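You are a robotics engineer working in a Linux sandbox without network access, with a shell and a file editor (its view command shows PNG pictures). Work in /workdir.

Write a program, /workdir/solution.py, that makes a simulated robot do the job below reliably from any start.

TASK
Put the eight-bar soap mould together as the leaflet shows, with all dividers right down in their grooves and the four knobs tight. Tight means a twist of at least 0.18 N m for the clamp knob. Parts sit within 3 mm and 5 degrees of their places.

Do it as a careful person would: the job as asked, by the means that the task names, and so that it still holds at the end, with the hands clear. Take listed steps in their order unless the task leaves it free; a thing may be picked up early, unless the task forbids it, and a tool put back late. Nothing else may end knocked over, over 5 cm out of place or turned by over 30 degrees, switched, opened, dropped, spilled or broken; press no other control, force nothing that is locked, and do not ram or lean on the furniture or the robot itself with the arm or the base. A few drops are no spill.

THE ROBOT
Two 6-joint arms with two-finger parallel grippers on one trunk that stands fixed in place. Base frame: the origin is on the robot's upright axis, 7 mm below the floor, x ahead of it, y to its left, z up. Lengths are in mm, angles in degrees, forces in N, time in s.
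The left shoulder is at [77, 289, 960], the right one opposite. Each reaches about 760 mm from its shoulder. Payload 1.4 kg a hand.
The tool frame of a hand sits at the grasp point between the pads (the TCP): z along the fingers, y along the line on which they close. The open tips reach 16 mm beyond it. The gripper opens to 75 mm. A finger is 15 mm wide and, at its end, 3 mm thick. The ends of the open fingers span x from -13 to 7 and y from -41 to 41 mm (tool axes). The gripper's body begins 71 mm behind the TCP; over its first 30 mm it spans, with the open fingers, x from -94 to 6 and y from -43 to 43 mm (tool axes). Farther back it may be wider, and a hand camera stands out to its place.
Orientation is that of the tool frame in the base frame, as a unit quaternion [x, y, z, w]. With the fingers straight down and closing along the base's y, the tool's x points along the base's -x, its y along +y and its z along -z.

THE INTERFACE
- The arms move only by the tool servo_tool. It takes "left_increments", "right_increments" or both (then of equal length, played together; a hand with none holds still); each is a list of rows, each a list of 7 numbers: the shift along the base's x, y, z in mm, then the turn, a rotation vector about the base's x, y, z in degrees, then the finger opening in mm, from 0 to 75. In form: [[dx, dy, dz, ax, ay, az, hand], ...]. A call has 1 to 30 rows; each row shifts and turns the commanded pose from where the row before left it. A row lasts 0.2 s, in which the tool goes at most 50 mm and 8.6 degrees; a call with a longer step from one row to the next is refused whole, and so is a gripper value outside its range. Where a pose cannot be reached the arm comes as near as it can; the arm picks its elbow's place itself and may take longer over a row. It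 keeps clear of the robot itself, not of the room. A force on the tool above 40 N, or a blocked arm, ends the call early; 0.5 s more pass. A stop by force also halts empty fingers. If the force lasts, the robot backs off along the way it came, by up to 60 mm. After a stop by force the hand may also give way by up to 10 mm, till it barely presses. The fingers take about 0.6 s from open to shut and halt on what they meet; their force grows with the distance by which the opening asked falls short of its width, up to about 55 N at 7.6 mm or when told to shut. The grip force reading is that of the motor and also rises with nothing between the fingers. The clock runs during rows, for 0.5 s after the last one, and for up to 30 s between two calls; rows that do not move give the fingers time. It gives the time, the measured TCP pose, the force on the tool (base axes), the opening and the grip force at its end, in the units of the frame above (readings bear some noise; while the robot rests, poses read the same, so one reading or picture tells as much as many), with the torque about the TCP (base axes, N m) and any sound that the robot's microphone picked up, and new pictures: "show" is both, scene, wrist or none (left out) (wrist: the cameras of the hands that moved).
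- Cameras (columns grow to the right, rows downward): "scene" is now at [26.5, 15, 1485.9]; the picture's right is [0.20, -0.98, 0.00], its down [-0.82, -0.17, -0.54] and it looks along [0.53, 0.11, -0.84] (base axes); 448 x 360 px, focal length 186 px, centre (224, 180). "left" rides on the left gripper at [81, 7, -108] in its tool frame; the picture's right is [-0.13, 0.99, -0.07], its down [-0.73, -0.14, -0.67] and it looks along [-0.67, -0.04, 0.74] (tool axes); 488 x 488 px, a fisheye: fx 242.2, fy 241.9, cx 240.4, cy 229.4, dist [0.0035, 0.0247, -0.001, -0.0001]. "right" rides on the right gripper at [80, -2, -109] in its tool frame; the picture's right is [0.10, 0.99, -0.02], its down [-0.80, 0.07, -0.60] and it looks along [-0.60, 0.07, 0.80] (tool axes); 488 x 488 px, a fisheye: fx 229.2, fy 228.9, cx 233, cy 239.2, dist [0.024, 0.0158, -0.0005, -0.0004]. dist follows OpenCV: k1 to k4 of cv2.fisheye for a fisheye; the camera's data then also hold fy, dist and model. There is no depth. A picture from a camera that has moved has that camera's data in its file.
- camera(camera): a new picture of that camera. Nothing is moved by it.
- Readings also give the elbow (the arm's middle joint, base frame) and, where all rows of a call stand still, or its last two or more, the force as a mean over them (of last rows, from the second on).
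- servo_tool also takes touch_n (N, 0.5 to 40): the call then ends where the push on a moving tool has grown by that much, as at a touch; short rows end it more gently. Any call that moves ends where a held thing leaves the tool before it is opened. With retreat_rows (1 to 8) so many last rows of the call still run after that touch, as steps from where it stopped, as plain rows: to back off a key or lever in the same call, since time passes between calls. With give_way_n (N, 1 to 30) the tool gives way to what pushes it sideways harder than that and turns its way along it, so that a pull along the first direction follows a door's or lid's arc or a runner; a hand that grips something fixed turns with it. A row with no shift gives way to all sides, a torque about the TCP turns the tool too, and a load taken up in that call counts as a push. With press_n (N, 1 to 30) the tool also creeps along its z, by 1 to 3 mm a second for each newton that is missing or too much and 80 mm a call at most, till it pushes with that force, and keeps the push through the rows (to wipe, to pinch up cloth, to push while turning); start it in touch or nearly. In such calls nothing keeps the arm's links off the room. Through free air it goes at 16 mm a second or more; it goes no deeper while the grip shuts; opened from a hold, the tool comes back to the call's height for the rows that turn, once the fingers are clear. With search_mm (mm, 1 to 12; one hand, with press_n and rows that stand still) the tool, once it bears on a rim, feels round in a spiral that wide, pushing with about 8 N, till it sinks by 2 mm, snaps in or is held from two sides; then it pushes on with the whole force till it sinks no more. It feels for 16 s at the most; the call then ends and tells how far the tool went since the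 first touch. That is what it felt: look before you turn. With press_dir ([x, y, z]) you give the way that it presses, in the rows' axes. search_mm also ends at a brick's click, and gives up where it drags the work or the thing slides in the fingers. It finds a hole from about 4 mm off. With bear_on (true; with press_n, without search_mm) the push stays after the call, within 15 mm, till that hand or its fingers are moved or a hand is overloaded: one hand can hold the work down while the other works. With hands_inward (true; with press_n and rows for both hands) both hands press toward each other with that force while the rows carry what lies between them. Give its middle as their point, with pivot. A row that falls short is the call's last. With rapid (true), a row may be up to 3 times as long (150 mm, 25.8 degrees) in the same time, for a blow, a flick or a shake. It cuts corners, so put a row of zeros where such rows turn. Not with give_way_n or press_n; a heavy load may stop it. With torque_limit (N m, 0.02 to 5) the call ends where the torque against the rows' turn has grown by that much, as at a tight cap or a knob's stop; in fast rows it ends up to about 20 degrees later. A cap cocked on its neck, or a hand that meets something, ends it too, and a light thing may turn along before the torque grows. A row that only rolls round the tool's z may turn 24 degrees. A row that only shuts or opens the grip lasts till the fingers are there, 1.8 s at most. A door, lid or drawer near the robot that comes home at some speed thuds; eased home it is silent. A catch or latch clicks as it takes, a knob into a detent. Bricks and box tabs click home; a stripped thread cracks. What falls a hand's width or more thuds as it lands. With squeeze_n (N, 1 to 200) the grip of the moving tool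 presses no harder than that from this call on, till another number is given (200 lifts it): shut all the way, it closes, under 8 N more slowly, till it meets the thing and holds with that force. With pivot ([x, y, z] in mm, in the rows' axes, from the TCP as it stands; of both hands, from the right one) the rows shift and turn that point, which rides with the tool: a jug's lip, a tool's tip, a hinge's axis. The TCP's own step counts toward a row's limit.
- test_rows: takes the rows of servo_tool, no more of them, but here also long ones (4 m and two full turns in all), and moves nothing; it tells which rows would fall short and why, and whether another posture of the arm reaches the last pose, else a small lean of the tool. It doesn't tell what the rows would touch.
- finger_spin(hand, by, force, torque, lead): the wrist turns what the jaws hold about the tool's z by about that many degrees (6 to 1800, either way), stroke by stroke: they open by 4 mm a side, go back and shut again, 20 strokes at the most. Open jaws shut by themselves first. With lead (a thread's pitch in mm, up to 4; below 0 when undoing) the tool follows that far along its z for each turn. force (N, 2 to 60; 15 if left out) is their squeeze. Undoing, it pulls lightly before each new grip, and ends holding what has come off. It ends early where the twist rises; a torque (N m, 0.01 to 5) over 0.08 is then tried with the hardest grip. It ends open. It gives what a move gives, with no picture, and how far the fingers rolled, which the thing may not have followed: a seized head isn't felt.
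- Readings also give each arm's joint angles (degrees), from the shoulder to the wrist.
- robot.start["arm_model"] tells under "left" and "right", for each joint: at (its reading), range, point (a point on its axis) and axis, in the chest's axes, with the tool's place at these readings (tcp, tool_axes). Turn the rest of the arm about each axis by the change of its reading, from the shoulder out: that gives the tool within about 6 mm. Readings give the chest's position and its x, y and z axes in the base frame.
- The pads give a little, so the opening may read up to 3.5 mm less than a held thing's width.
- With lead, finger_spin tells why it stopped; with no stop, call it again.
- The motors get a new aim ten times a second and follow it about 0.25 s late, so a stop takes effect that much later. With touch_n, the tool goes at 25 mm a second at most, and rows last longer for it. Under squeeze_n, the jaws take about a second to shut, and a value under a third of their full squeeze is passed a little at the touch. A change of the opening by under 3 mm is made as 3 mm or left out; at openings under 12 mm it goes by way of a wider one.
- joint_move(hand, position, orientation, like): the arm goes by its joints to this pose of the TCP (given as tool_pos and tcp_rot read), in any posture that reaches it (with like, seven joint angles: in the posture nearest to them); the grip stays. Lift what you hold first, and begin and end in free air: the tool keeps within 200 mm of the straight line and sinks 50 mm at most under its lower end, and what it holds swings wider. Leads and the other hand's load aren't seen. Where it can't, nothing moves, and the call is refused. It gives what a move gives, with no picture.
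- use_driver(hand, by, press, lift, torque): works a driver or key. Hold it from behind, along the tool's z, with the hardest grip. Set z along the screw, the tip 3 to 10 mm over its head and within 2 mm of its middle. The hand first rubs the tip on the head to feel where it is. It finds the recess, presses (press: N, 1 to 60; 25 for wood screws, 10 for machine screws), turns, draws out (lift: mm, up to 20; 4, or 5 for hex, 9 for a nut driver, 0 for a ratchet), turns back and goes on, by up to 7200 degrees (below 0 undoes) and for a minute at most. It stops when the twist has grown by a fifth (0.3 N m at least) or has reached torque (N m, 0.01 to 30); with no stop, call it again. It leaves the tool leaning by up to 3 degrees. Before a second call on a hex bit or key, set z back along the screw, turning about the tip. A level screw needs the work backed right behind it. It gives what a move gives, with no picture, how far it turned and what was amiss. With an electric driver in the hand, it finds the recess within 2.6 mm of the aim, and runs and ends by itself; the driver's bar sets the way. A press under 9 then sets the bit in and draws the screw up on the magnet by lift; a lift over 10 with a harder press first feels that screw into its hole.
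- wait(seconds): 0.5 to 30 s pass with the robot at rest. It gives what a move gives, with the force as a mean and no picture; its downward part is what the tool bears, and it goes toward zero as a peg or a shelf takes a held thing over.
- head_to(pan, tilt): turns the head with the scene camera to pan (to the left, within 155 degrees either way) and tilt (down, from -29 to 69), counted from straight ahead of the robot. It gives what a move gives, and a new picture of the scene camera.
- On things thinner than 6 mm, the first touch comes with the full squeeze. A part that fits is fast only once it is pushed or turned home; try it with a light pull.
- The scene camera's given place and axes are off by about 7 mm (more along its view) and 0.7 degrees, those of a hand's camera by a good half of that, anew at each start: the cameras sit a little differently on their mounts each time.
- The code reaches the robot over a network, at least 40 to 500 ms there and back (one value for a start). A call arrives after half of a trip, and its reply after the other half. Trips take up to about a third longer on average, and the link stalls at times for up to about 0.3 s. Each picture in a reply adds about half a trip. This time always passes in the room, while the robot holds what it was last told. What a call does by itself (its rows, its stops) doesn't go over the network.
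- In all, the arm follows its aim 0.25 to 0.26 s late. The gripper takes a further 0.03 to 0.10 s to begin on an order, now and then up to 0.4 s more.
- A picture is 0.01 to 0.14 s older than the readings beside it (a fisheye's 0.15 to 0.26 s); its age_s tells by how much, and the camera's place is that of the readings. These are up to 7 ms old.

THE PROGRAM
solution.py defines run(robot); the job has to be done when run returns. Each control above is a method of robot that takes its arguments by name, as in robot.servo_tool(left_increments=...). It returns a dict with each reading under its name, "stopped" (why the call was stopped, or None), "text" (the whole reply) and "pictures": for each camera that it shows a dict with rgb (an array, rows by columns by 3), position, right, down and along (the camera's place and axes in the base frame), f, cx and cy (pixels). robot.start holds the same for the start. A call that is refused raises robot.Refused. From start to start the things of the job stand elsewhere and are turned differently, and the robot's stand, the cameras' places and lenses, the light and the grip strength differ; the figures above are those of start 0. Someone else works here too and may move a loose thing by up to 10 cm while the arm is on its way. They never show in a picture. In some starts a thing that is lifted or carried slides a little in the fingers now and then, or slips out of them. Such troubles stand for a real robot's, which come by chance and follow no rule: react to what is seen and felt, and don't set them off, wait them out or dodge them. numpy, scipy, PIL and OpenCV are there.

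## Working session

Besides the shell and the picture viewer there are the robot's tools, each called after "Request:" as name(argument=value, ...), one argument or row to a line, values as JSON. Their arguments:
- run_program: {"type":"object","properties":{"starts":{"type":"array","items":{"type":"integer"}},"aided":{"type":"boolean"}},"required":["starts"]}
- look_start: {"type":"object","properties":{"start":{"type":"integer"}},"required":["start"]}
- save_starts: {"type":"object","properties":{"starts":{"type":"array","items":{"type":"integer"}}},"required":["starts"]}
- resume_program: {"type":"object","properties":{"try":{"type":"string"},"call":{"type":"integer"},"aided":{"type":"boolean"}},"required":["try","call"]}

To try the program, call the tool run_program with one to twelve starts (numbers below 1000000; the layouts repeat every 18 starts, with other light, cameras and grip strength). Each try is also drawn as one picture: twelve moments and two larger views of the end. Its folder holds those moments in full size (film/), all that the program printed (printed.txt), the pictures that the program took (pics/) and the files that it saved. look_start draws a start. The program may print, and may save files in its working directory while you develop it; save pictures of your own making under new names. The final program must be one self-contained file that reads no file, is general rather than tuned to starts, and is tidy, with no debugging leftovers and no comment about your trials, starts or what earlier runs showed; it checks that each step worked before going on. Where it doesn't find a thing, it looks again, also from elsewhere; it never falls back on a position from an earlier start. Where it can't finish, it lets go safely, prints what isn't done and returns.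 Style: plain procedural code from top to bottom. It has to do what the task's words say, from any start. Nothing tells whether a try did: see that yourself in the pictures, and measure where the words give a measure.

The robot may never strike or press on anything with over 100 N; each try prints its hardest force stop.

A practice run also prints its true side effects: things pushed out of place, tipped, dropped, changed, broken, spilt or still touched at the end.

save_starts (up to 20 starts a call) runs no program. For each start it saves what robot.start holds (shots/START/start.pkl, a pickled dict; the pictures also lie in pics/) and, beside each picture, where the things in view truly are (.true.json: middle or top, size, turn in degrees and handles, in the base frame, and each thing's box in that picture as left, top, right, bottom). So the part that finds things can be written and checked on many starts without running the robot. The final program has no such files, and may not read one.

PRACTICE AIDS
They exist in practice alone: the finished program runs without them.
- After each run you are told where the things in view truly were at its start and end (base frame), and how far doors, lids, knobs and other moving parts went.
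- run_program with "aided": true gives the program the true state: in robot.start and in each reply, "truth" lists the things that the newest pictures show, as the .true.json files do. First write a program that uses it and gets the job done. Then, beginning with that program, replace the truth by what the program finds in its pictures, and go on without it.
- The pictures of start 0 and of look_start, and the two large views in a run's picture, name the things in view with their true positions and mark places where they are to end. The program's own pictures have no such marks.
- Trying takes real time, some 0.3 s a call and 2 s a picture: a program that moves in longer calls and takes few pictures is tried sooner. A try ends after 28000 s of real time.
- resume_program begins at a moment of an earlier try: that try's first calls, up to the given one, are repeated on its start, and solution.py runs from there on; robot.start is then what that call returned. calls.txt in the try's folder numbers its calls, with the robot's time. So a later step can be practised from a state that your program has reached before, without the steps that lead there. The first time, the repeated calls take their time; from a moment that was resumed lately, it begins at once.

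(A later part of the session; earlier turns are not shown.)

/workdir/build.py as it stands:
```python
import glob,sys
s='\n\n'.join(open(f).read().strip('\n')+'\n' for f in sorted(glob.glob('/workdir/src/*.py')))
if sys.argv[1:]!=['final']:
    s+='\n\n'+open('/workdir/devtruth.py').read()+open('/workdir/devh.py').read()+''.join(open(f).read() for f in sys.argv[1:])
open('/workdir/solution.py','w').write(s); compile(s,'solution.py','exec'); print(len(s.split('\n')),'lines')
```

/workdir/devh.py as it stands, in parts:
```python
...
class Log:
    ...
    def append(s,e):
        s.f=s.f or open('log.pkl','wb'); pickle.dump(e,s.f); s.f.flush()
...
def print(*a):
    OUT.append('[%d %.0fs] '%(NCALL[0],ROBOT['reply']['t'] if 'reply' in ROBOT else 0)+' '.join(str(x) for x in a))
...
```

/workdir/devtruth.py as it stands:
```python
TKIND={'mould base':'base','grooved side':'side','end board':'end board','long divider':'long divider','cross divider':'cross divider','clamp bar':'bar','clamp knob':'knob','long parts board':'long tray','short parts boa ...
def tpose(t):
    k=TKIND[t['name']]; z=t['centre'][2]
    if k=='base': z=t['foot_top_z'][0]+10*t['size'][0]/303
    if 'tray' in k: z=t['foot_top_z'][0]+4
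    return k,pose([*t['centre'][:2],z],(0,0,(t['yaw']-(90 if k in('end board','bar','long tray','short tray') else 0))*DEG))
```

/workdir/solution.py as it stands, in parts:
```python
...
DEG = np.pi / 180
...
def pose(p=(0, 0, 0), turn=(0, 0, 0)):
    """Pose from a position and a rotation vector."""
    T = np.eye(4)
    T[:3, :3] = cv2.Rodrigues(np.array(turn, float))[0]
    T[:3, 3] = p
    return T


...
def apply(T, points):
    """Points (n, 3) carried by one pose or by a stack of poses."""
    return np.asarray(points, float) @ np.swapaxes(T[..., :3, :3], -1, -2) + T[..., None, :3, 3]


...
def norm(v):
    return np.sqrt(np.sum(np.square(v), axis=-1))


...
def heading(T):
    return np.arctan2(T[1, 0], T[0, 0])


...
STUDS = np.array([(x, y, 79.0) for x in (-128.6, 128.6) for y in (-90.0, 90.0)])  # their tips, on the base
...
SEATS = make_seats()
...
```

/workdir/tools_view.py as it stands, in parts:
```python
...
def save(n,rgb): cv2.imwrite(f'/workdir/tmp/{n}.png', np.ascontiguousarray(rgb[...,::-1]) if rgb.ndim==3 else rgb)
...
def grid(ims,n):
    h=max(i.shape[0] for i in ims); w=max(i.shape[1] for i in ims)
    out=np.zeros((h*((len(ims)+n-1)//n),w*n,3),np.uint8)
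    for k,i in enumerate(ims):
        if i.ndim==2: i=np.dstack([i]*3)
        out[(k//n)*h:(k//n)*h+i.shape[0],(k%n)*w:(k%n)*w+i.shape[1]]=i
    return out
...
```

```bash
cd /workdir && grep -v "look\|stroke" runs/032_start141/out.txt | cut -c1-120 | head -20; sed -n 1,45p runs/031_start104/out.txt | cut -c1-200
```

```text
[905 2248s]   misfit knob 2 [3.6 3.6] [9.7 9.7]
[905 2248s] depth 3.771033728794981
[905 2248s] start_thread left knob 2
[906 2250s]   misfit knob 2 [4.6 4.6] [11.9 11.9]
[906 2250s] feel_down left knob 2 -1.0 -6.0 1.0 2.0
[907 2254s]   misfit knob 2 [6.9 6.9] [11.6 11.6]
[907 2254s] feel_down left knob 2 -1.0 -6.0 1.0 4.0
[908 2257s]   misfit knob 2 [8. 8.] [12.1 12.1]
[908 2257s] ok False depth 1.385315289827366
[908 2257s]   plan knob 2 seat left 0.0  
[908 2257s] seat_part left knob 2
[910 2260s] inspect_load left
[913 2266s] dab_on left knob 2 3.0
[913 2266s] bear_on_tip left knob 2
[914 2273s] feel_down left knob 2 -6.0 -12.0 1.5
[915 2277s]   misfit knob 2 [2.6 2.6] [5.3 5.3]
[916 2280s] start_thread left knob 2
[917 2281s]   misfit knob 2 [1. 1.] [5.2 5.2]
[917 2281s] let_go left knob 2 base

[395 928s] check_seated cross divider 3
[395 928s]   misfit cross divider 3 [0.2 0.6] [0.1 0.2]
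[396 928s]   look l bae:0.85/123 si1:0.86/266 si2:0.69/215 lor:0.61/188 en1:0.78/102 cr1:0.92/77 en2:0.74/99 cr3:0.67/83 cr2:0.29/98 
[396 928s]   misfit cross divider 3 [0.2 0.6] [0.2 0.3]
[396 928s]   plan cross divider 2 take left inf seat (array([-62.8,  -0. ,  14.5]), 15)
[396 928s]   plan cross divider 2 take right 16.6 pass (array([37.7, -0.1, 14.1]), 41)
[396 928s] take cross divider 2 right
[399 936s]   look r bae:0.50/76 si2:0.44/98 kn3:0.26/73 cr2:0.82/149 
[401 939s]   look r bae:0.41/80 si2:0.57/81 cr2:0.75/134 kn3:0.15/85 
[404 948s] shut_on right cross divider 2
[405 948s] !! servo_tool ['stopped in row 3 (right hand): the held thing left the tool; the commanded pose is now the measured one']
[407 952s]   look r bae:0.51/82 si2:0.45/108 cr2:0.74/66 held [29.  -0.1 20.4  0.3 40.6  0.5] w3.3
[407 952s]   plan cross divider 2 seat right inf  
[407 952s]   plan cross divider 2 seat right inf  
[407 952s] put_away right
[410 962s] let_go right cross divider 2
[414 968s] Trouble: there is no way to get a cross divider to its seat
[414 968s] recover
[416 970s] search_for cross divider
[416 970s] search_at 0.5
[418 974s]   look r bae:0.40/113 kn3:0.81/88 kn2:0.57/77 kn4:0.41/75 
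[420 977s]   look r bae:0.65/257 si1:0.53/66 si2:0.47/206 lor:0.64/94 en1:0.90/84 cr1:0.70/112 en2:0.82/131 cr3:0.60/99 kn2:0.50/92 kn4:0.49/77 kn3:0.61/76 kn1:0.69/75 
[422 980s]   look r bae:0.64/265 si1:0.51/162 si2:0.70/130 lor:0.47/66 en1:0.73/78 cr1:0.43/70 en2:0.90/112 cr3:0.45/62 ba1:0.59/79 kn3:0.57/79 kn2:0.58/76 kn4:0.47/75 kn1:0.73/70 
[424 984s]   look r bae:0.49/200 si1:0.61/69 si2:0.69/90 kn3:0.61/77 kn4:0.29/76 kn2:0.75/75 kn1:0.81/73 
[424 984s]   enrol cross divider 2 0.86 [ 468.6 -220.1  758.9] 21 87
[424 984s]   plan cross divider 2 take left inf seat (array([-62.9,  -0. ,  14.5]), 16)
[424 984s]   plan cross divider 2 take right 6.2 pass (array([-37.8,  15. ,  -0. ]), 90)
[424 984s] take cross divider 2 right
[426 1000s]   look r bae:0.65/243 si2:0.50/154 cr1:0.22/67 en2:0.85/115 kn2:0.79/75 kn4:0.43/75 kn1:0.81/73 kn3:0.49/73 cr2:0.81/138 
[428 1002s]   look r bae:0.70/210 si2:0.50/139 en2:0.91/86 kn1:0.78/77 kn2:0.76/75 kn4:0.26/73 kn3:0.57/72 cr2:0.79/137 
[430 1008s] shut_on right cross divider 2
[433 1013s]   look r bae:0.65/246 si2:0.52/151 cr1:0.11/61 en2:0.92/111 kn2:0.73/75 kn1:0.78/74 kn4:0.32/73 kn3:0.58/72 cr2:0.72/79 held [-38.3  13.8   0.2 -90.   -0.1   0.2] w42.5
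[433 1013s]   plan cross divider 2 seat right inf  
[433 1013s]   plan cross divider 2 pass right 5.7  (array([37.8,  0. , 14.7]), 8)
[433 1013s] hand_over right cross divider 2
[435 1030s]   look r bae:0.56/349 si1:0.55/110 si2:0.73/208 en1:0.85/99 cr1:0.84/110 en2:0.82/140 ba1:0.65/110 ba2:0.70/94 kn1:0.43/65 cr2:0.72/78 held [-38.6  13.9   0.2 -90.   -0.1   0.2] w42.5
[437 1034s]   look l bae:0.78/223 si1:0.83/215 si2:0.72/205 lor:0.72/184 en1:0.72/101 cr1:0.89/88 en2:0.71/118 cr3:0.91/102 cr2:0.86/101 
[438 1038s] shut_on left cross divider 2
[443 1050s]   look l bae:0.77/183 si1:0.86/194 si2:0.73/298 lor:0.74/192 cr1:0.92/107 en2:0.74/126 cr3:0.84/118 cr2:0.80/49 held [38.3  0.  11.7 -0.3  8.   0.1] w3.3
[443 1050s]   plan cross divider 2 seat left 0.0  
[443 1050s] seat_part left cross divider 2
[445 1054s]   look l bae:0.72/331 si1:0.89/289 si2:0.69/194 lor:0.73/176 en1:0.85/129 cr1:0.84/109 en2:0.68/128 cr3:0.93/106 ba1:0.82/83 cr2:0.88/49 held [38.1 -0.1 11.8 -0.2  7.8  0.1] w3.3
[445 1054s] inspect_load left
[447 1059s]   look r bae:0.69/74 si1:0.65/146 si2:0.71/180 lor:0.65/153 en1:0.86/127 cr1:0.91/125 cr3:0.75/125 cr2:0.72/134 
```

```bash
cd /workdir && python build.py final && awk 'length>120' solution.py | wc -l && grep -n -i -E "truth|harness|pickle|open\(|imwrite|\.save|trial|earlier run|start [0-9]" solution.py; python -m pyflakes solution.py 2>&1 | head; sed -n 1,32p solution.py; cp solution.py tmp/solution_033.py; rm -rf tmp/src_033; cp -r src tmp/src_033
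```

```text
2740 lines
0
python3.13: No module named pyflakes
"""Assemble the eight-bar soap mould with two arms.

Lengths are in mm, angles in radians unless a name says degrees, poses are 4x4 matrices.
"""
import contextlib
import itertools
import re

import cv2
import numpy as np
from scipy import ndimage
from scipy.spatial.transform import Rotation

HANDS = ("left", "right")
OTHER = {"left": "right", "right": "left"}
SIGN = {"left": 1.0, "right": -1.0}
DEG = np.pi / 180
UP = np.array([0.0, 0.0, 1.0])
RNG = np.random.default_rng(1)

ROBOT = {}  # the robot and its latest readings
ARM = {hand: {} for hand in HANDS}  # each arm's build, command and load
WHITE = {}  # how each camera renders white
BODY = {}  # the things on the bench, by name
LAST_SEEN = {}  # where to look first for a part of each kind


class Trouble(Exception):
    """A step did not work out."""


# ---------------------------------------------------------------- poses
```

Request:
run_program(
  starts=[228,229,230,231,232,233,234,235,236,237],
)

```text
start 228: the program ran to its end; ended at 3220 s after 1171 calls; force stops 0; side effects: none; picture: runs/033_start228/film.png
truly, at the start (base frame, mm): mould base middle [464.0, 158.0, 791.0], turned -89.0 degrees; grooved side middle [454.0, 408.0, 778.0], turned -177.0 degrees; clamp bar middle [455.0, 549.0, 762.0], turned 85.0 degrees; grooved side middle [456.0, 367.0, 778.0], turned -177.0 degrees; clamp bar middle [428.0, 483.0, 762.0], turned 92.0 degrees; long divider middle [452.0, 449.0, 778.0], turned -177.0 degrees; end board middle [456.0, -103.0, 778.0], turned 82.0 degrees; end board middle [450.0, -143.0, 778.0], turned 82.0 degrees; cross divider middle [440.0, -198.0, 778.0], turned 172.0 degrees; cross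 divider middle [438.0, -224.0, 778.0], turned 172.0 degrees; cross divider middle [449.0, -254.0, 778.0], turned -8.0 degrees; clamp knob middle [292.0, -32.0, 758.0], turned -25.0 degrees; clamp knob middle [292.0, -93.0, 758.0], turned -83.0 degrees; clamp knob middle [312.0, -145.0, 766.0], turned -136.0 degrees; clamp knob middle [275.0, -261.0, 759.0], turned 5.0 degrees; short parts board middle [416.0, -179.0, 761.0], turned -98.0 degrees
truly, at the end (base frame, mm): mould base middle [415.0, 176.0, 791.0], turned -90.0 degrees; grooved side middle [330.0, 177.0, 790.0], turned -90.0 degrees; clamp bar middle [414.0, 55.0, 816.0], turned 89.0 degrees; grooved side middle [501.0, 176.0, 790.0], turned 90.0 degrees; clamp bar middle [415.0, 297.0, 816.0], turned 90.0 degrees; long divider middle [416.0, 177.0, 789.0], turned 89.0 degrees; end board middle [415.0, 70.0, 790.0], turned 89.0 degrees; end board middle [417.0, 283.0, 790.0], turned -90.0 degrees; cross divider middle [415.0, 125.0, 789.0], turned 180.0 degrees; cross divider middle [416.0, 228.0, 789.0], turned -1.0 degrees; cross divider middle [416.0, 177.0, 789.0], turned 0.0 degrees; clamp knob middle [329.0, 55.0, 829.0], turned 121.0 degrees; clamp knob middle [331.0, 298.0, 829.0], turned 108.0 degrees; clamp knob middle [499.0, 54.0, 829.0], turned -139.0 degrees; clamp knob middle [501.0, 296.0, 829.0], turned 21.0 degrees; long parts board middle [452.0, 449.0, 761.0], turned -87.0 degrees
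Trouble: the side 1 slipped out of the fingers
Trouble: the end board 1 slipped out of the fingers

start 229: the program ran to its end; ended at 2384 s after 1023 calls; force stops 0; side effects: none; picture: runs/033_start229/film.png
truly, at the start (base frame, mm): mould base middle [365.0, 227.0, 773.0], turned -70.0 degrees; grooved side middle [317.0, 477.0, 760.0], turned -162.0 degrees; clamp bar middle [226.0, 614.0, 741.0], turned 114.0 degrees; grooved side middle [331.0, 415.0, 760.0], turned -164.0 degrees; clamp bar middle [277.0, 539.0, 744.0], turned 105.0 degrees; long divider middle [302.0, 501.0, 760.0], turned -165.0 degrees; end board middle [434.0, 24.0, 760.0], turned 102.0 degrees; end board middle [426.0, -47.0, 760.0], turned 105.0 degrees; cross divider middle [444.0, -71.0, 760.0], turned -163.0 degrees; cross divider middle [447.0, -124.0, 760.0], turned -165.0 degrees; cross divider middle [458.0, -163.0, 760.0], turned -148.0 degrees; clamp knob middle [316.0, -39.0, 748.0], turned 110.0 degrees; clamp knob middle [319.0, -82.0, 748.0], turned -176.0 degrees; clamp knob middle [327.0, -131.0, 748.0], turned -126.0 degrees; clamp knob middle [283.0, -200.0, 740.0], turned 5.0 degrees; long parts board middle [302.0, 502.0, 743.0], turned -75.0 degrees
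truly, at the end (base frame, mm): mould base middle [361.0, 224.0, 773.0], turned -71.0 degrees; grooved side middle [440.0, 251.0, 772.0], turned 109.0 degrees; clamp bar middle [322.0, 337.0, 797.0], turned 109.0 degrees; grooved side middle [282.0, 197.0, 772.0], turned -71.0 degrees; clamp bar middle [399.0, 113.0, 797.0], turned 109.0 degrees; long divider middle [362.0, 224.0, 771.0], turned 109.0 degrees; end board middle [395.0, 125.0, 772.0], turned 109.0 degrees; end board middle [328.0, 323.0, 772.0], turned -71.0 degrees; cross divider middle [345.0, 272.0, 772.0], turned 19.0 degrees; cross divider middle [378.0, 177.0, 772.0], turned -161.0 degrees; cross divider middle [362.0, 224.0, 772.0], turned -161.0 degrees; clamp knob middle [478.0, 140.0, 810.0], turned 96.0 degrees; clamp knob middle [401.0, 363.0, 810.0], turned -122.0 degrees; clamp knob middle [321.0, 86.0, 810.0], turned -153.0 degrees; clamp knob middle [244.0, 309.0, 810.0], turned -122.0 degrees; long parts board middle [302.0, 502.0, 743.0], turned -75.0 degrees
Trouble: the cross divider is not where it was
Trouble: the fingers did not close on the cross divider 2

start 230: the program ran to its end; ended at 2948 s after 1133 calls; force stops 0; side effects: none; picture: runs/033_start230/film.png
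truly, at the start (base frame, mm): mould base middle [470.0, 133.0, 781.0], turned -109.0 degrees; grooved side middle [427.0, 404.0, 767.0], turned 173.0 degrees; clamp bar middle [477.0, 546.0, 750.0], turned -111.0 degrees; grooved side middle [439.0, 354.0, 767.0], turned 169.0 degrees; clamp bar middle [464.0, 479.0, 750.0], turned 79.0 degrees; long divider middle [456.0, 438.0, 767.0], turned 169.0 degrees; end board middle [516.0, -115.0, 767.0], turned 85.0 degrees; end board middle [512.0, -157.0, 767.0], turned 85.0 degrees; cross divider middle [508.0, -199.0, 767.0], turned 175.0 degrees; cross divider middle [496.0, -252.0, 767.0], turned 176.0 degrees; cross divider middle [501.0, -284.0, 767.0], turned 175.0 degrees; clamp knob middle [403.0, -94.0, 754.0], turned 92.0 degrees; clamp knob middle [373.0, -163.0, 754.0], turned -154.0 degrees; clamp knob middle [343.0, -213.0, 749.0], turned -59.0 degrees; clamp knob middle [373.0, -250.0, 754.0], turned -174.0 degrees; long parts board middle [456.0, 439.0, 749.0], turned -101.0 degrees
truly, at the end (base frame, mm): mould base middle [436.0, 135.0, 781.0], turned -107.0 degrees; grooved side middle [520.0, 109.0, 779.0], turned 73.0 degrees; clamp bar middle [473.0, 256.0, 806.0], turned -107.0 degrees; grooved side middle [351.0, 161.0, 779.0], turned -107.0 degrees; clamp bar middle [398.0, 15.0, 806.0], turned 73.0 degrees; long divider middle [435.0, 135.0, 779.0], turned -107.0 degrees; end board middle [468.0, 241.0, 779.0], turned -107.0 degrees; end board middle [403.0, 29.0, 779.0], turned 73.0 degrees; cross divider middle [420.0, 84.0, 779.0], turned 163.0 degrees; cross divider middle [451.0, 186.0, 779.0], turned -17.0 degrees; cross divider middle [435.0, 135.0, 779.0], turned -17.0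 degrees; clamp knob middle [315.0, 41.0, 820.0], turned 178.0 degrees; clamp knob middle [483.0, -11.0, 820.0], turned -66.0 degrees; clamp knob middle [388.0, 281.0, 820.0], turned -71.0 degrees; clamp knob middle [557.0, 230.0, 820.0], turned -67.0 degrees; long parts board middle [456.0, 439.0, 749.0], turned -101.0 degrees
Trouble: the cross divider is not where it was
Trouble: the knob 4 does not sit in the fingers as it should

start 231: the program ran to its end; ended at 2417 s after 1043 calls; force stops 0; side effects: none; picture: runs/033_start231/film.png
truly, at the start (base frame, mm): mould base middle [507.0, 205.0, 791.0], turned 173.0 degrees; grooved side middle [434.0, 531.0, 778.0], turned -174.0 degrees; clamp bar middle [388.0, 666.0, 761.0], turned -83.0 degrees; grooved side middle [449.0, 480.0, 778.0], turned -178.0 degrees; clamp bar middle [421.0, 601.0, 761.0], turned 96.0 degrees; long divider middle [445.0, 567.0, 777.0], turned -173.0 degrees; end board middle [581.0, 37.0, 778.0], turned 91.0 degrees; end board middle [577.0, -24.0, 778.0], turned 90.0 degrees; cross divider middle [582.0, -46.0, 777.0], turned -179.0 degrees; cross divider middle [565.0, -67.0, 777.0], turned -179.0 degrees; cross divider middle [583.0, -129.0, 777.0], turned -179.0 degrees; clamp knob middle [440.0, 47.0, 765.0], turned 20.0 degrees; clamp knob middle [438.0, -4.0, 765.0], turned 90.0 degrees; clamp knob middle [453.0, -69.0, 765.0], turned -65.0 degrees; clamp knob middle [441.0, -146.0, 765.0], turned 139.0 degrees; long parts board middle [445.0, 568.0, 760.0], turned -83.0 degrees
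truly, at the end (base frame, mm): mould base middle [459.0, 221.0, 791.0], turned -174.0 degrees; grooved side middle [450.0, 307.0, 789.0], turned -174.0 degrees; clamp bar middle [582.0, 234.0, 816.0], turned -174.0 degrees; grooved side middle [469.0, 135.0, 789.0], turned 6.0 degrees; clamp bar middle [337.0, 207.0, 816.0], turned 6.0 degrees; long divider middle [459.0, 221.0, 789.0], turned -174.0 degrees; end board middle [352.0, 209.0, 789.0], turned 6.0 degrees; end board middle [567.0, 233.0, 789.0], turned -174.0 degrees; cross divider middle [459.0, 221.0, 789.0], turned 97.0 degrees; cross divider middle [511.0, 227.0, 789.0], turned 96.0 degrees; cross divider middle [408.0, 215.0, 789.0], turned -84.0 degrees; clamp knob middle [328.0, 293.0, 829.0], turned -93.0 degrees; clamp knob middle [347.0, 122.0, 829.0], turned -83.0 degrees; clamp knob middle [572.0, 320.0, 829.0], turned -70.0 degrees; clamp knob middle [591.0, 149.0, 829.0], turned 95.0 degrees; long parts board middle [445.0, 568.0, 760.0], turned -83.0 degrees
Trouble: the fingers did not get round the knob 2

start 232: the program ran to its end; ended at 2865 s after 1098 calls; force stops 0; side effects: none; picture: runs/033_start232/film.png
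truly, at the start (base frame, mm): mould base middle [477.0, 84.0, 782.0], turned 173.0 degrees; grooved side middle [506.0, 397.0, 768.0], turned -171.0 degrees; clamp bar middle [510.0, 531.0, 750.0], turned 93.0 degrees; grooved side middle [502.0, 347.0, 768.0], turned -170.0 degrees; clamp bar middle [512.0, 478.0, 750.0], turned 96.0 degrees; long divider middle [514.0, 434.0, 767.0], turned -168.0 degrees; end board middle [505.0, -109.0, 768.0], turned 82.0 degrees; end board middle [499.0, -153.0, 768.0], turned 82.0 degrees; cross divider middle [490.0, -178.0, 767.0], turned 169.0 degrees; cross divider middle [488.0, -260.0, 767.0], turned 165.0 degrees; cross divider middle [478.0, -301.0, 767.0], turned 175.0 degrees; clamp knob middle [377.0, -66.0, 754.0], turned 172.0 degrees; clamp knob middle [383.0, -128.0, 754.0], turned -38.0 degrees; clamp knob middle [343.0, -214.0, 754.0], turned -178.0 degrees; clamp knob middle [357.0, -272.0, 754.0], turned 101.0 degrees; short parts board middle [462.0, -191.0, 748.0], turned -98.0 degrees
truly, at the end (base frame, mm): mould base middle [464.0, 60.0, 782.0], turned 172.0 degrees; grooved side middle [452.0, -32.0, 780.0], turned -8.0 degrees; clamp bar middle [594.0, 43.0, 808.0], turned -8.0 degrees; grooved side middle [476.0, 152.0, 780.0], turned 172.0 degrees; clamp bar middle [334.0, 79.0, 808.0], turned -8.0 degrees; long divider middle [464.0, 61.0, 780.0], turned 172.0 degrees; end board middle [350.0, 76.0, 780.0], turned -8.0 degrees; end board middle [579.0, 46.0, 780.0], turned 172.0 degrees; cross divider middle [409.0, 68.0, 780.0], turned -98.0 degrees; cross divider middle [464.0, 61.0, 779.0], turned -97.0 degrees; cross divider middle [519.0, 53.0, 780.0], turned -97.0 degrees; clamp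 knob middle [347.0, 169.0, 823.0], turned 49.0 degrees; clamp knob middle [322.0, -13.0, 823.0], turned 24.0 degrees; clamp knob middle [607.0, 134.0, 823.0], turned -143.0 degrees; clamp knob middle [582.0, -48.0, 823.0], turned -128.0 degrees; long parts board middle [514.0, 435.0, 748.0], turned -87.0 degrees
Trouble: the knob is not where it was

start 233: the program ran to its end; ended at 2821 s after 1133 calls; force stops 0; side effects: none; picture: runs/033_start233/film.png
truly, at the start (base frame, mm): mould base middle [540.0, 152.0, 781.0], turned -81.0 degrees; grooved side middle [455.0, 459.0, 769.0], turned -180.0 degrees; clamp bar middle [465.0, 591.0, 752.0], turned 90.0 degrees; grooved side middle [453.0, 415.0, 769.0], turned -179.0 degrees; clamp bar middle [477.0, 536.0, 752.0], turned 96.0 degrees; long divider middle [472.0, 490.0, 768.0], turned 179.0 degrees; end board middle [509.0, -51.0, 769.0], turned 105.0 degrees; end board middle [519.0, -90.0, 769.0], turned 105.0 degrees; cross divider middle [520.0, -115.0, 768.0], turned -164.0 degrees; cross divider middle [539.0, -168.0, 768.0], turned -165.0 degrees; cross divider middle [549.0, -207.0, 768.0], turned -165.0 degrees; clamp knob middle [374.0, -67.0, 756.0], turned -156.0 degrees; clamp knob middle [407.0, -154.0, 756.0], turned -52.0 degrees; clamp knob middle [423.0, -203.0, 756.0], turned -119.0 degrees; clamp knob middle [396.0, -223.0, 752.0], turned 169.0 degrees; short parts board middle [501.0, -135.0, 751.0], turned -75.0 degrees
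truly, at the end (base frame, mm): mould base middle [481.0, 170.0, 781.0], turned -87.0 degrees; grooved side middle [398.0, 165.0, 780.0], turned -87.0 degrees; clamp bar middle [488.0, 51.0, 806.0], turned 93.0 degrees; grooved side middle [565.0, 175.0, 780.0], turned 93.0 degrees; clamp bar middle [475.0, 289.0, 806.0], turned 94.0 degrees; long divider middle [482.0, 170.0, 779.0], turned 93.0 degrees; end board middle [488.0, 65.0, 780.0], turned 93.0 degrees; end board middle [475.0, 274.0, 780.0], turned -87.0 degrees; cross divider middle [485.0, 119.0, 779.0], turned -177.0 degrees; cross divider middle [479.0, 220.0, 780.0], turned 4.0 degrees; cross divider middle [482.0, 170.0, 780.0], turned -177.0 degrees; clamp knob middle [405.0, 47.0, 819.0], turned 46.0 degrees; clamp knob middle [558.0, 293.0, 819.0], turned -118.0 degrees; clamp knob middle [571.0, 56.0, 819.0], turned 169.0 degrees; clamp knob middle [391.0, 284.0, 819.0], turned -177.0 degrees; long parts board middle [465.0, 504.0, 751.0], turned -90.0 degrees
Trouble: the fingers did not get round the knob 3

start 234: the program ran to its end; ended at 2192 s after 969 calls; force stops 0; side effects: none; picture: runs/033_start234/film.png
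truly, at the start (base frame, mm): mould base middle [423.0, 66.0, 791.0], turned -88.0 degrees; grooved side middle [404.0, 344.0, 777.0], turned -162.0 degrees; clamp bar middle [396.0, 487.0, 760.0], turned -73.0 degrees; grooved side middle [418.0, 302.0, 777.0], turned -162.0 degrees; clamp bar middle [377.0, 426.0, 760.0], turned -77.0 degrees; long divider middle [391.0, 385.0, 777.0], turned -162.0 degrees; end board middle [476.0, -158.0, 777.0], turned 98.0 degrees; end board middle [482.0, -201.0, 777.0], turned 98.0 degrees; cross divider middle [490.0, -259.0, 777.0], turned -175.0 degrees; cross divider middle [495.0, -287.0, 777.0], turned -172.0 degrees; cross divider middle [488.0, -318.0, 777.0], turned -169.0 degrees; clamp knob middle [308.0, -156.0, 757.0], turned 25.0 degrees; clamp knob middle [369.0, -229.0, 764.0], turned -92.0 degrees; clamp knob middle [373.0, -281.0, 764.0], turned 162.0 degrees; clamp knob middle [357.0, -353.0, 764.0], turned -157.0 degrees; long parts board middle [390.0, 386.0, 759.0], turned -72.0 degrees
truly, at the end (base frame, mm): mould base middle [423.0, 66.0, 791.0], turned -88.0 degrees; grooved side middle [513.0, 70.0, 789.0], turned 92.0 degrees; clamp bar middle [427.0, -63.0, 817.0], turned -88.0 degrees; grooved side middle [332.0, 64.0, 789.0], turned -88.0 degrees; clamp bar middle [418.0, 194.0, 817.0], turned -88.0 degrees; long divider middle [422.0, 67.0, 789.0], turned 92.0 degrees; end board middle [419.0, 179.0, 790.0], turned -88.0 degrees; end board middle [426.0, -46.0, 790.0], turned 92.0 degrees; cross divider middle [421.0, 121.0, 789.0], turned -178.0 degrees; cross divider middle [422.0, 67.0, 790.0], turned -178.0 degrees; cross divider middle [424.0, 12.0, 789.0], turned -178.0 degrees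; clamp knob middle [508.0, 197.0, 831.0], turned 75.0 degrees; clamp knob middle [337.0, -65.0, 831.0], turned 106.0 degrees; clamp knob middle [329.0, 192.0, 831.0], turned -59.0 degrees; clamp knob middle [517.0, -59.0, 831.0], turned -46.0 degrees; long parts board middle [390.0, 386.0, 759.0], turned -72.0 degrees
Trouble: the cross divider is not where it was

start 235: the program ran to its end; ended at 2332 s after 987 calls; force stops 0; side effects: none; picture: runs/033_start235/film.png
truly, at the start (base frame, mm): mould base middle [430.0, 41.0, 787.0], turned 76.0 degrees; grooved side middle [566.0, 286.0, 774.0], turned -1.0 degrees; clamp bar middle [538.0, 446.0, 757.0], turned 97.0 degrees; grooved side middle [529.0, 243.0, 774.0], turned -179.0 degrees; clamp bar middle [520.0, 375.0, 757.0], turned 90.0 degrees; long divider middle [536.0, 337.0, 774.0], turned 178.0 degrees; end board middle [504.0, -187.0, 774.0], turned 80.0 degrees; end board middle [497.0, -228.0, 774.0], turned -101.0 degrees; cross divider middle [467.0, -261.0, 774.0], turned 154.0 degrees; cross divider middle [483.0, -311.0, 774.0], turned 170.0 degrees; cross divider middle [487.0, -338.0, 774.0], turned 169.0 degrees; clamp knob middle [376.0, -161.0, 761.0], turned 126.0 degrees; clamp knob middle [352.0, -195.0, 761.0], turned -55.0 degrees; clamp knob middle [359.0, -283.0, 761.0], turned 73.0 degrees; clamp knob middle [266.0, -326.0, 753.0], turned -42.0 degrees; short parts board middle [461.0, -264.0, 756.0], turned -100.0 degrees
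truly, at the end (base frame, mm): mould base middle [430.0, 42.0, 787.0], turned 77.0 degrees; grooved side middle [344.0, 62.0, 786.0], turned -103.0 degrees; clamp bar middle [402.0, -80.0, 813.0], turned 77.0 degrees; grooved side middle [515.0, 22.0, 786.0], turned 77.0 degrees; clamp bar middle [459.0, 163.0, 813.0], turned 77.0 degrees; long divider middle [430.0, 42.0, 785.0], turned 77.0 degrees; end board middle [405.0, -64.0, 786.0], turned 77.0 degrees; end board middle [455.0, 148.0, 786.0], turned -103.0 degrees; cross divider middle [418.0, -9.0, 785.0], turned 167.0 degrees; cross divider middle [430.0, 42.0, 785.0], turned 167.0 degrees; cross divider middle [442.0, 93.0, 785.0], turned 167.0 degrees; clamp knob middle [486.0, -99.0, 826.0], turned 104.0 degrees; clamp knob middle [543.0, 143.0, 826.0], turned 153.0 degrees; clamp knob middle [317.0, -59.0, 826.0], turned -29.0 degrees; clamp knob middle [374.0, 183.0, 826.0], turned -174.0 degrees; short parts board middle [462.0, -261.0, 756.0], turned -99.0 degrees

start 236: the program ran to its end; ended at 2382 s after 1055 calls; force stops 0; side effects: none; picture: runs/033_start236/film.png
truly, at the start (base frame, mm): mould base middle [338.0, 20.0, 781.0], turned -83.0 degrees; grooved side middle [329.0, 319.0, 768.0], turned -179.0 degrees; clamp bar middle [326.0, 448.0, 752.0], turned 86.0 degrees; grooved side middle [335.0, 268.0, 768.0], turned 179.0 degrees; clamp bar middle [338.0, 392.0, 752.0], turned 89.0 degrees; long divider middle [337.0, 351.0, 768.0], turned 179.0 degrees; end board middle [372.0, -184.0, 768.0], turned 106.0 degrees; end board middle [383.0, -224.0, 768.0], turned 106.0 degrees; cross divider middle [394.0, -264.0, 768.0], turned -164.0 degrees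; cross divider middle [405.0, -303.0, 768.0], turned -164.0 degrees; cross divider middle [416.0, -343.0, 768.0], turned 29.0 degrees; clamp knob middle [246.0, -206.0, 755.0], turned 64.0 degrees; clamp knob middle [257.0, -276.0, 755.0], turned -148.0 degrees; clamp knob middle [287.0, -312.0, 755.0], turned 150.0 degrees; clamp knob middle [276.0, -417.0, 751.0], turned -70.0 degrees; short parts board middle [366.0, -270.0, 751.0], turned -74.0 degrees
truly, at the end (base frame, mm): mould base middle [336.0, 17.0, 781.0], turned -83.0 degrees; grooved side middle [251.0, 6.0, 780.0], turned -83.0 degrees; clamp bar middle [322.0, 138.0, 806.0], turned 97.0 degrees; grooved side middle [422.0, 27.0, 780.0], turned 97.0 degrees; clamp bar middle [352.0, -104.0, 806.0], turned 97.0 degrees; long divider middle [336.0, 17.0, 779.0], turned 97.0 degrees; end board middle [350.0, -90.0, 780.0], turned 97.0 degrees; end board middle [323.0, 123.0, 780.0], turned -83.0 degrees; cross divider middle [343.0, -35.0, 781.0], turned -173.0 degrees; cross divider middle [330.0, 68.0, 781.0], turned -172.0 degrees; cross divider middle [336.0, 16.0, 780.0], turned 7.0 degrees; clamp knob middle [267.0, -115.0, 820.0], turned -40.0 degrees; clamp knob middle [437.0, -94.0, 820.0], turned -120.0 degrees; clamp knob middle [236.0, 128.0, 820.0], turned -40.0 degrees; clamp knob middle [406.0, 149.0, 820.0], turned -127.0 degrees; long parts board middle [337.0, 352.0, 751.0], turned -91.0 degrees

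start 237: the program ran to its end; ended at 2344 s after 1069 calls; force stops 0; side effects: none; picture: runs/033_start237/film.png
truly, at the start (base frame, mm): mould base middle [466.0, 141.0, 790.0], turned -82.0 degrees; grooved side middle [409.0, 399.0, 776.0], turned -172.0 degrees; clamp bar middle [360.0, 546.0, 758.0], turned 94.0 degrees; grooved side middle [414.0, 357.0, 776.0], turned -175.0 degrees; clamp bar middle [395.0, 494.0, 758.0], turned 96.0 degrees; long divider middle [399.0, 449.0, 776.0], turned -174.0 degrees; end board middle [505.0, -97.0, 776.0], turned 97.0 degrees; end board middle [514.0, -140.0, 776.0], turned 97.0 degrees; cross divider middle [518.0, -166.0, 776.0], turned -171.0 degrees; cross divider middle [525.0, -210.0, 776.0], turned -171.0 degrees; cross divider middle [532.0, -254.0, 776.0], turned -171.0 degrees; clamp knob middle [355.0, -111.0, 762.0], turned 176.0 degrees; clamp knob middle [391.0, -148.0, 762.0], turned -19.0 degrees; clamp knob middle [379.0, -221.0, 762.0], turned -34.0 degrees; clamp knob middle [401.0, -275.0, 762.0], turned -68.0 degrees; short parts board middle [487.0, -170.0, 757.0], turned -81.0 degrees
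truly, at the end (base frame, mm): mould base middle [424.0, 134.0, 790.0], turned -93.0 degrees; grooved side middle [517.0, 129.0, 789.0], turned 87.0 degrees; clamp bar middle [417.0, 2.0, 817.0], turned 87.0 degrees; grooved side middle [331.0, 140.0, 789.0], turned -93.0 degrees; clamp bar middle [432.0, 266.0, 817.0], turned 87.0 degrees; long divider middle [424.0, 135.0, 788.0], turned 87.0 degrees; end board middle [431.0, 250.0, 789.0], turned -93.0 degrees; end board middle [418.0, 18.0, 789.0], turned 87.0 degrees; cross divider middle [428.0, 190.0, 788.0], turned -3.0 degrees; cross divider middle [421.0, 78.0, 788.0], turned 177.0 degrees; cross divider middle [424.0, 134.0, 788.0], turned 177.0 degrees; clamp knob middle [339.0, 271.0, 832.0], turned -164.0 degrees; clamp knob middle [325.0, 8.0, 832.0], turned 7.0 degrees; clamp knob middle [509.0, -2.0, 832.0], turned -68.0 degrees; clamp knob middle [524.0, 261.0, 832.0], turned -22.0 degrees; long parts board middle [399.0, 450.0, 757.0], turned -84.0 degrees
Trouble: the knob is not to be seen on its stud
```

```bash
cd /workdir && cmp solution.py tmp/solution_033.py && cat > t_end2.py <<'EOF'
from dev import *
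# base; sides; long; ends; cross; bars; knobs  (x y z turn)
D={228:"415 176 791 -90|330 177 790 -90,501 176 790 90|416 177 789 89|415 70 790 89,417 283 790 -90|415 125 789 180,416 228 789 -1,416 177 789 0|414 55 816 89,415 297 816 90|329 55 829 0,331 298 829 0,499 54 829 0,501 296 829 0",
229:"361 224 773 -71|440 251 772 109,282 197 772 -71|362 224 771 109|395 125 772 109,328 323 772 -71|345 272 772 19,378 177 772 -161,362 224 772 -161|322 337 797 109,399 113 797 109|478 140 810 0,401 363 810 0,321 86 810 0,244 309 810 0",
230:"436 135 781 -107|520 109 779 73,351 161 779 -107|435 135 779 -107|468 241 779 -107,403 29 779 73|420 84 779 163,451 186 779 -17,435 135 779 -17|473 256 806 -107,398 15 806 73|315 41 820 0,483 -11 820 0,388 281 820 0,557 230 820 0",
231:"459 221 791 -174|450 307 789 -174,469 135 789 6|459 221 789 -174|352 209 789 6,567 233 789 -174|459 221 789 97,511 227 789 96,408 215 789 -84|582 234 816 -174,337 207 816 6|328 293 829 0,347 122 829 0,572 320 829 0,591 149 829 0",
232:"464 60 782 172|452 -32 780 -8,476 152 780 172|464 61 780 172|350 76 780 -8,579 46 780 172|409 68 780 -98,464 61 779 -97,519 53 780 -97|594 43 808 -8,334 79 808 -8|347 169 823 0,322 -13 823 0,607 134 823 0,582 -48 823 0",
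233:"481 170 781 -87|398 165 780 -87,565 175 780 93|482 170 779 93|488 65 780 93,475 274 780 -87|485 119 779 -177,479 220 780 4,482 170 780 -177|488 51 806 93,475 289 806 94|405 47 819 0,558 293 819 0,571 56 819 0,391 284 819 0",
234:"423 66 791 -88|513 70 789 92,332 64 789 -88|422 67 789 92|419 179 790 -88,426 -46 790 92|421 121 789 -178,422 67 790 -178,424 12 789 -178|427 -63 817 -88,418 194 817 -88|508 197 831 0,337 -65 831 0,329 192 831 0,517 -59 831 0",
235:"430 42 787 77|344 62 786 -103,515 22 786 77|430 42 785 77|405 -64 786 77,455 148 786 -103|418 -9 785 167,430 42 785 167,442 93 785 167|402 -80 813 77,459 163 813 77|486 -99 826 0,543 143 826 0,317 -59 826 0,374 183 826 0",
236:"336 17 781 -83|251 6 780 -83,422 27 780 97|336 17 779 97|350 -90 780 97,323 123 780 -83|343 -35 781 -173,330 68 781 -172,336 16 780 7|322 138 806 97,352 -104 806 97|267 -115 820 0,437 -94 820 0,236 128 820 0,406 149 820 0",
237:"424 134 790 -93|517 129 789 87,331 140 789 -93|424 135 788 87|431 250 789 -93,418 18 789 87|428 190 788 -3,421 78 788 177,424 134 788 177|417 2 817 87,432 266 817 87|339 271 832 0,325 8 832 0,509 -2 832 0,524 261 832 0"}
if os.path.exists('more.py'): exec(open('more.py').read())
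for st,s in D.items():
    g=[np.array([[float(v) for v in p.split()] for p in q.split(',')]) for q in s.split('|')]
    b=g[0][0]; k=g[6][:,:2]; sc=norm(k-k.mean(0)).mean()/np.hypot(128.6,90)
    best=min(np.arange(-.5,.51,.1),key=lambda d:sum(norm(apply(pose((*b[:2],0),(0,0,(b[3]+d)*DEG)),STUDS*sc)[:,:2]-p).min() for p in k))
    B=pose((b[0],b[1],b[2]-35*sc),(0,0,(b[3]+best)*DEG)); o=[]
    for kind,P in zip(('side','long divider','end board','cross divider','bar','knob'),g[1:]):
        S=[B@pose(x[:3,3]*sc)@pose((0,0,0),(0,0,heading(x))) for x in SEATS[kind]]; w=[]; used=set()
        for p in P:
            j=int(np.argmin([norm(x[:3,3]-p[:3]) for x in S])); used.add(j); m=360 if kind in('side','end board') else 180
            a=p[3]-heading(S[j])/DEG+(90 if kind=='end board' else 0)*(-1)+(90 if kind=='bar' else 0)
            w.append((norm(S[j][:3,3]-p[:3]),p[2]-S[j][2,3],0 if kind=='knob' else abs((a+m/2)%m-m/2)))
        w=np.array(w); assert len(used)==len(S); o.append('%s %.1f(z%+.1f) %.0f°'%(kind[:4],*w.max(0)))
    print(st,'scale %.3f'%sc,' | '.join(o))
EOF
python t_end2.py; ls runs/033_start228 runs/033_start228/film
```

```text
228 scale 0.943 side 1.9(z+1.4) 0° | long 1.6(z+0.6) 0° | end  1.9(z+1.4) 0° | cros 1.6(z+0.6) 0° | bar 1.8(z+1.4) 0° | knob 1.3(z+1.2) 0°
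229 scale 0.919 side 1.5(z+1.3) 0° | long 1.2(z+0.6) 0° | end  1.7(z+1.3) 0° | cros 1.9(z+1.6) 0° | bar 1.7(z+1.0) 0° | knob 1.5(z+1.2) 0°
230 scale 0.978 side 1.0(z+0.4) 0° | long 1.2(z+0.7) 0° | end  0.7(z+0.4) 0° | cros 1.2(z+0.7) 0° | bar 1.4(z+0.5) 0° | knob 1.0(z+0.9) 0°
231 scale 0.955 side 0.9(z+0.4) 0° | long 0.7(z+0.7) 0° | end  0.8(z+0.4) 0° | cros 1.2(z+0.7) 1° | bar 1.5(z+1.1) 0° | knob 1.0(z+0.8) 0°
232 scale 1.020 side 1.2(z+0.6) 0° | long 1.3(z+0.9) 0° | end  1.6(z+0.6) 0° | cros 1.0(z+0.9) 1° | bar 1.5(z+0.5) 0° | knob 1.5(z+1.2) 0°
233 scale 0.924 side 1.6(z+1.3) 0° | long 1.2(z+0.6) 0° | end  1.7(z+1.3) 0° | cros 1.9(z+1.6) 1° | bar 2.1(z+1.9) 1° | knob 2.2(z+2.0) 0°
234 scale 0.998 side 1.7(z+0.5) 0° | long 1.6(z+0.8) 0° | end  2.0(z+1.5) 0° | cros 2.3(z+1.8) 0° | bar 1.3(z+1.1) 0° | knob 1.3(z+1.1) 0°
235 scale 0.966 side 2.0(z+1.4) 0° | long 0.7(z+0.7) 0° | end  1.6(z+1.4) 0° | cros 0.8(z+0.7) 0° | bar 2.2(z+1.8) 0° | knob 1.3(z+1.3) 0°
236 scale 0.952 side 1.8(z+1.4) 0° | long 0.7(z+0.7) 0° | end  1.8(z+1.4) 0° | cros 2.8(z+2.7) 1° | bar 1.7(z+1.2) 0° | knob 2.1(z+1.9) 0°
237 scale 1.025 side 2.1(z+1.6) 0° | long 1.3(z+0.9) 0° | end  1.7(z+1.6) 0° | cros 1.3(z+0.9) 0° | bar 1.7(z+1.4) 0° | knob 2.2(z+2.0) 0°
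runs/033_start228:
calls.txt
film
film.png
pics
printed.txt
solution.py

runs/033_start228/film:
00_0s.png
01_71s.png
02_150s.png
03_292s.png
04_466s.png
05_837s.png
06_1037s.png
07_1426s.png
08_1761s.png
09_2405s.png
10_2809s.png
11_3220s.png
```

View /workdir/runs/033_start233/film.png

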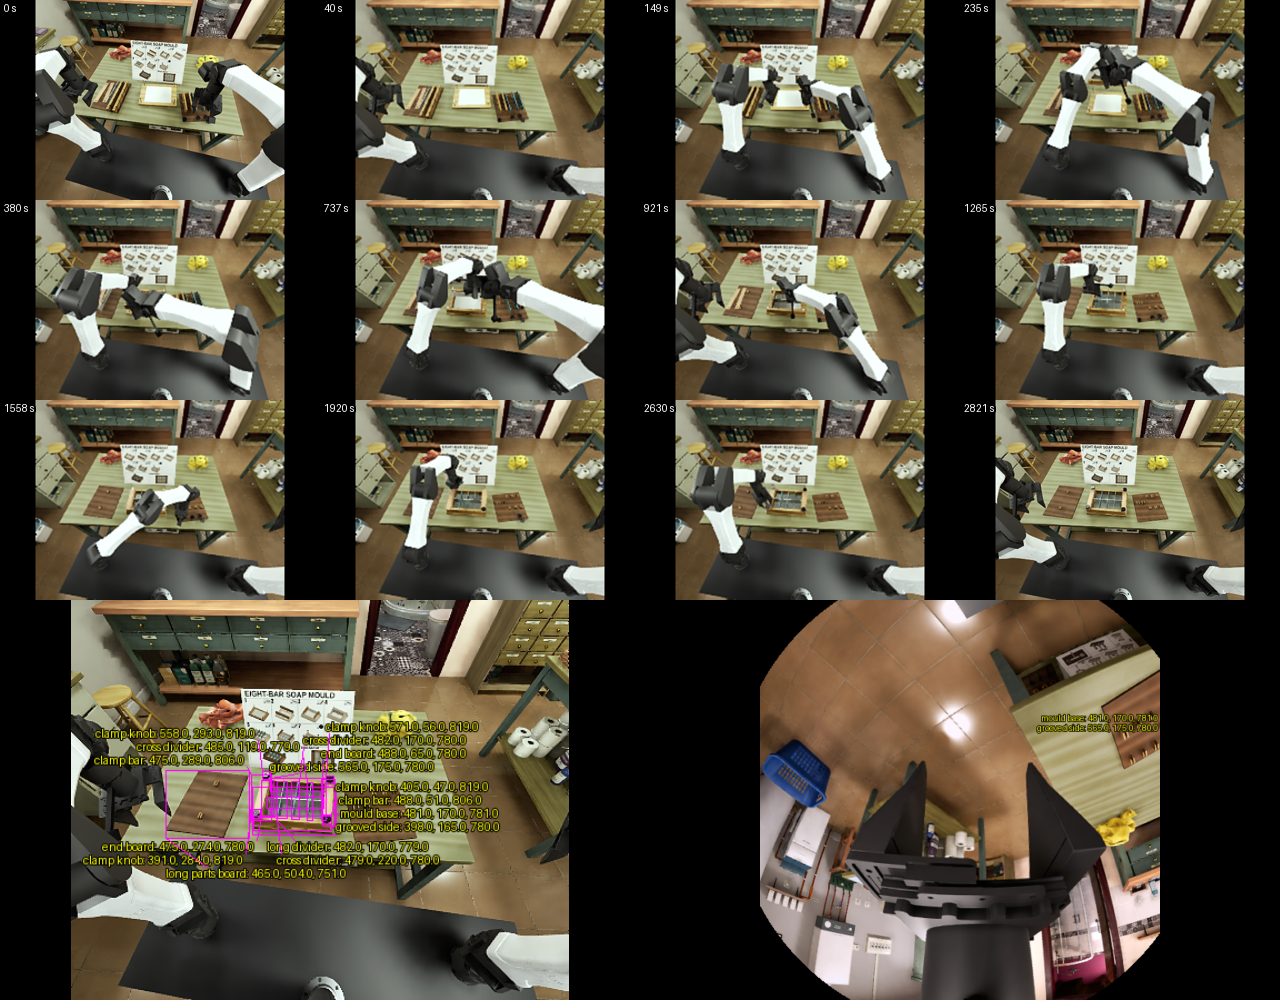

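```bash
cd /workdir && sed -i 's/b\[2\]-35\*sc/b[2]-34.5*sc/' t_end2.py && python - <<'EOF'
from dev import *
from PIL import Image
ims=[]
for st in range(228,238):
    f=sorted(glob.glob('runs/033_start%d/pics/*.png'%st),key=lambda p:int(os.path.basename(p).split('_')[0]))[-1]
    im=np.array(Image.open(f).convert('RGB'))[:330][::-1,::-1].copy(); cv2.putText(im,str(st),(5,320),0,.8,(255,255,0),2); ims.append(im)
save('a',grid(ims,4))
EOF
```

```text
(no output)
```

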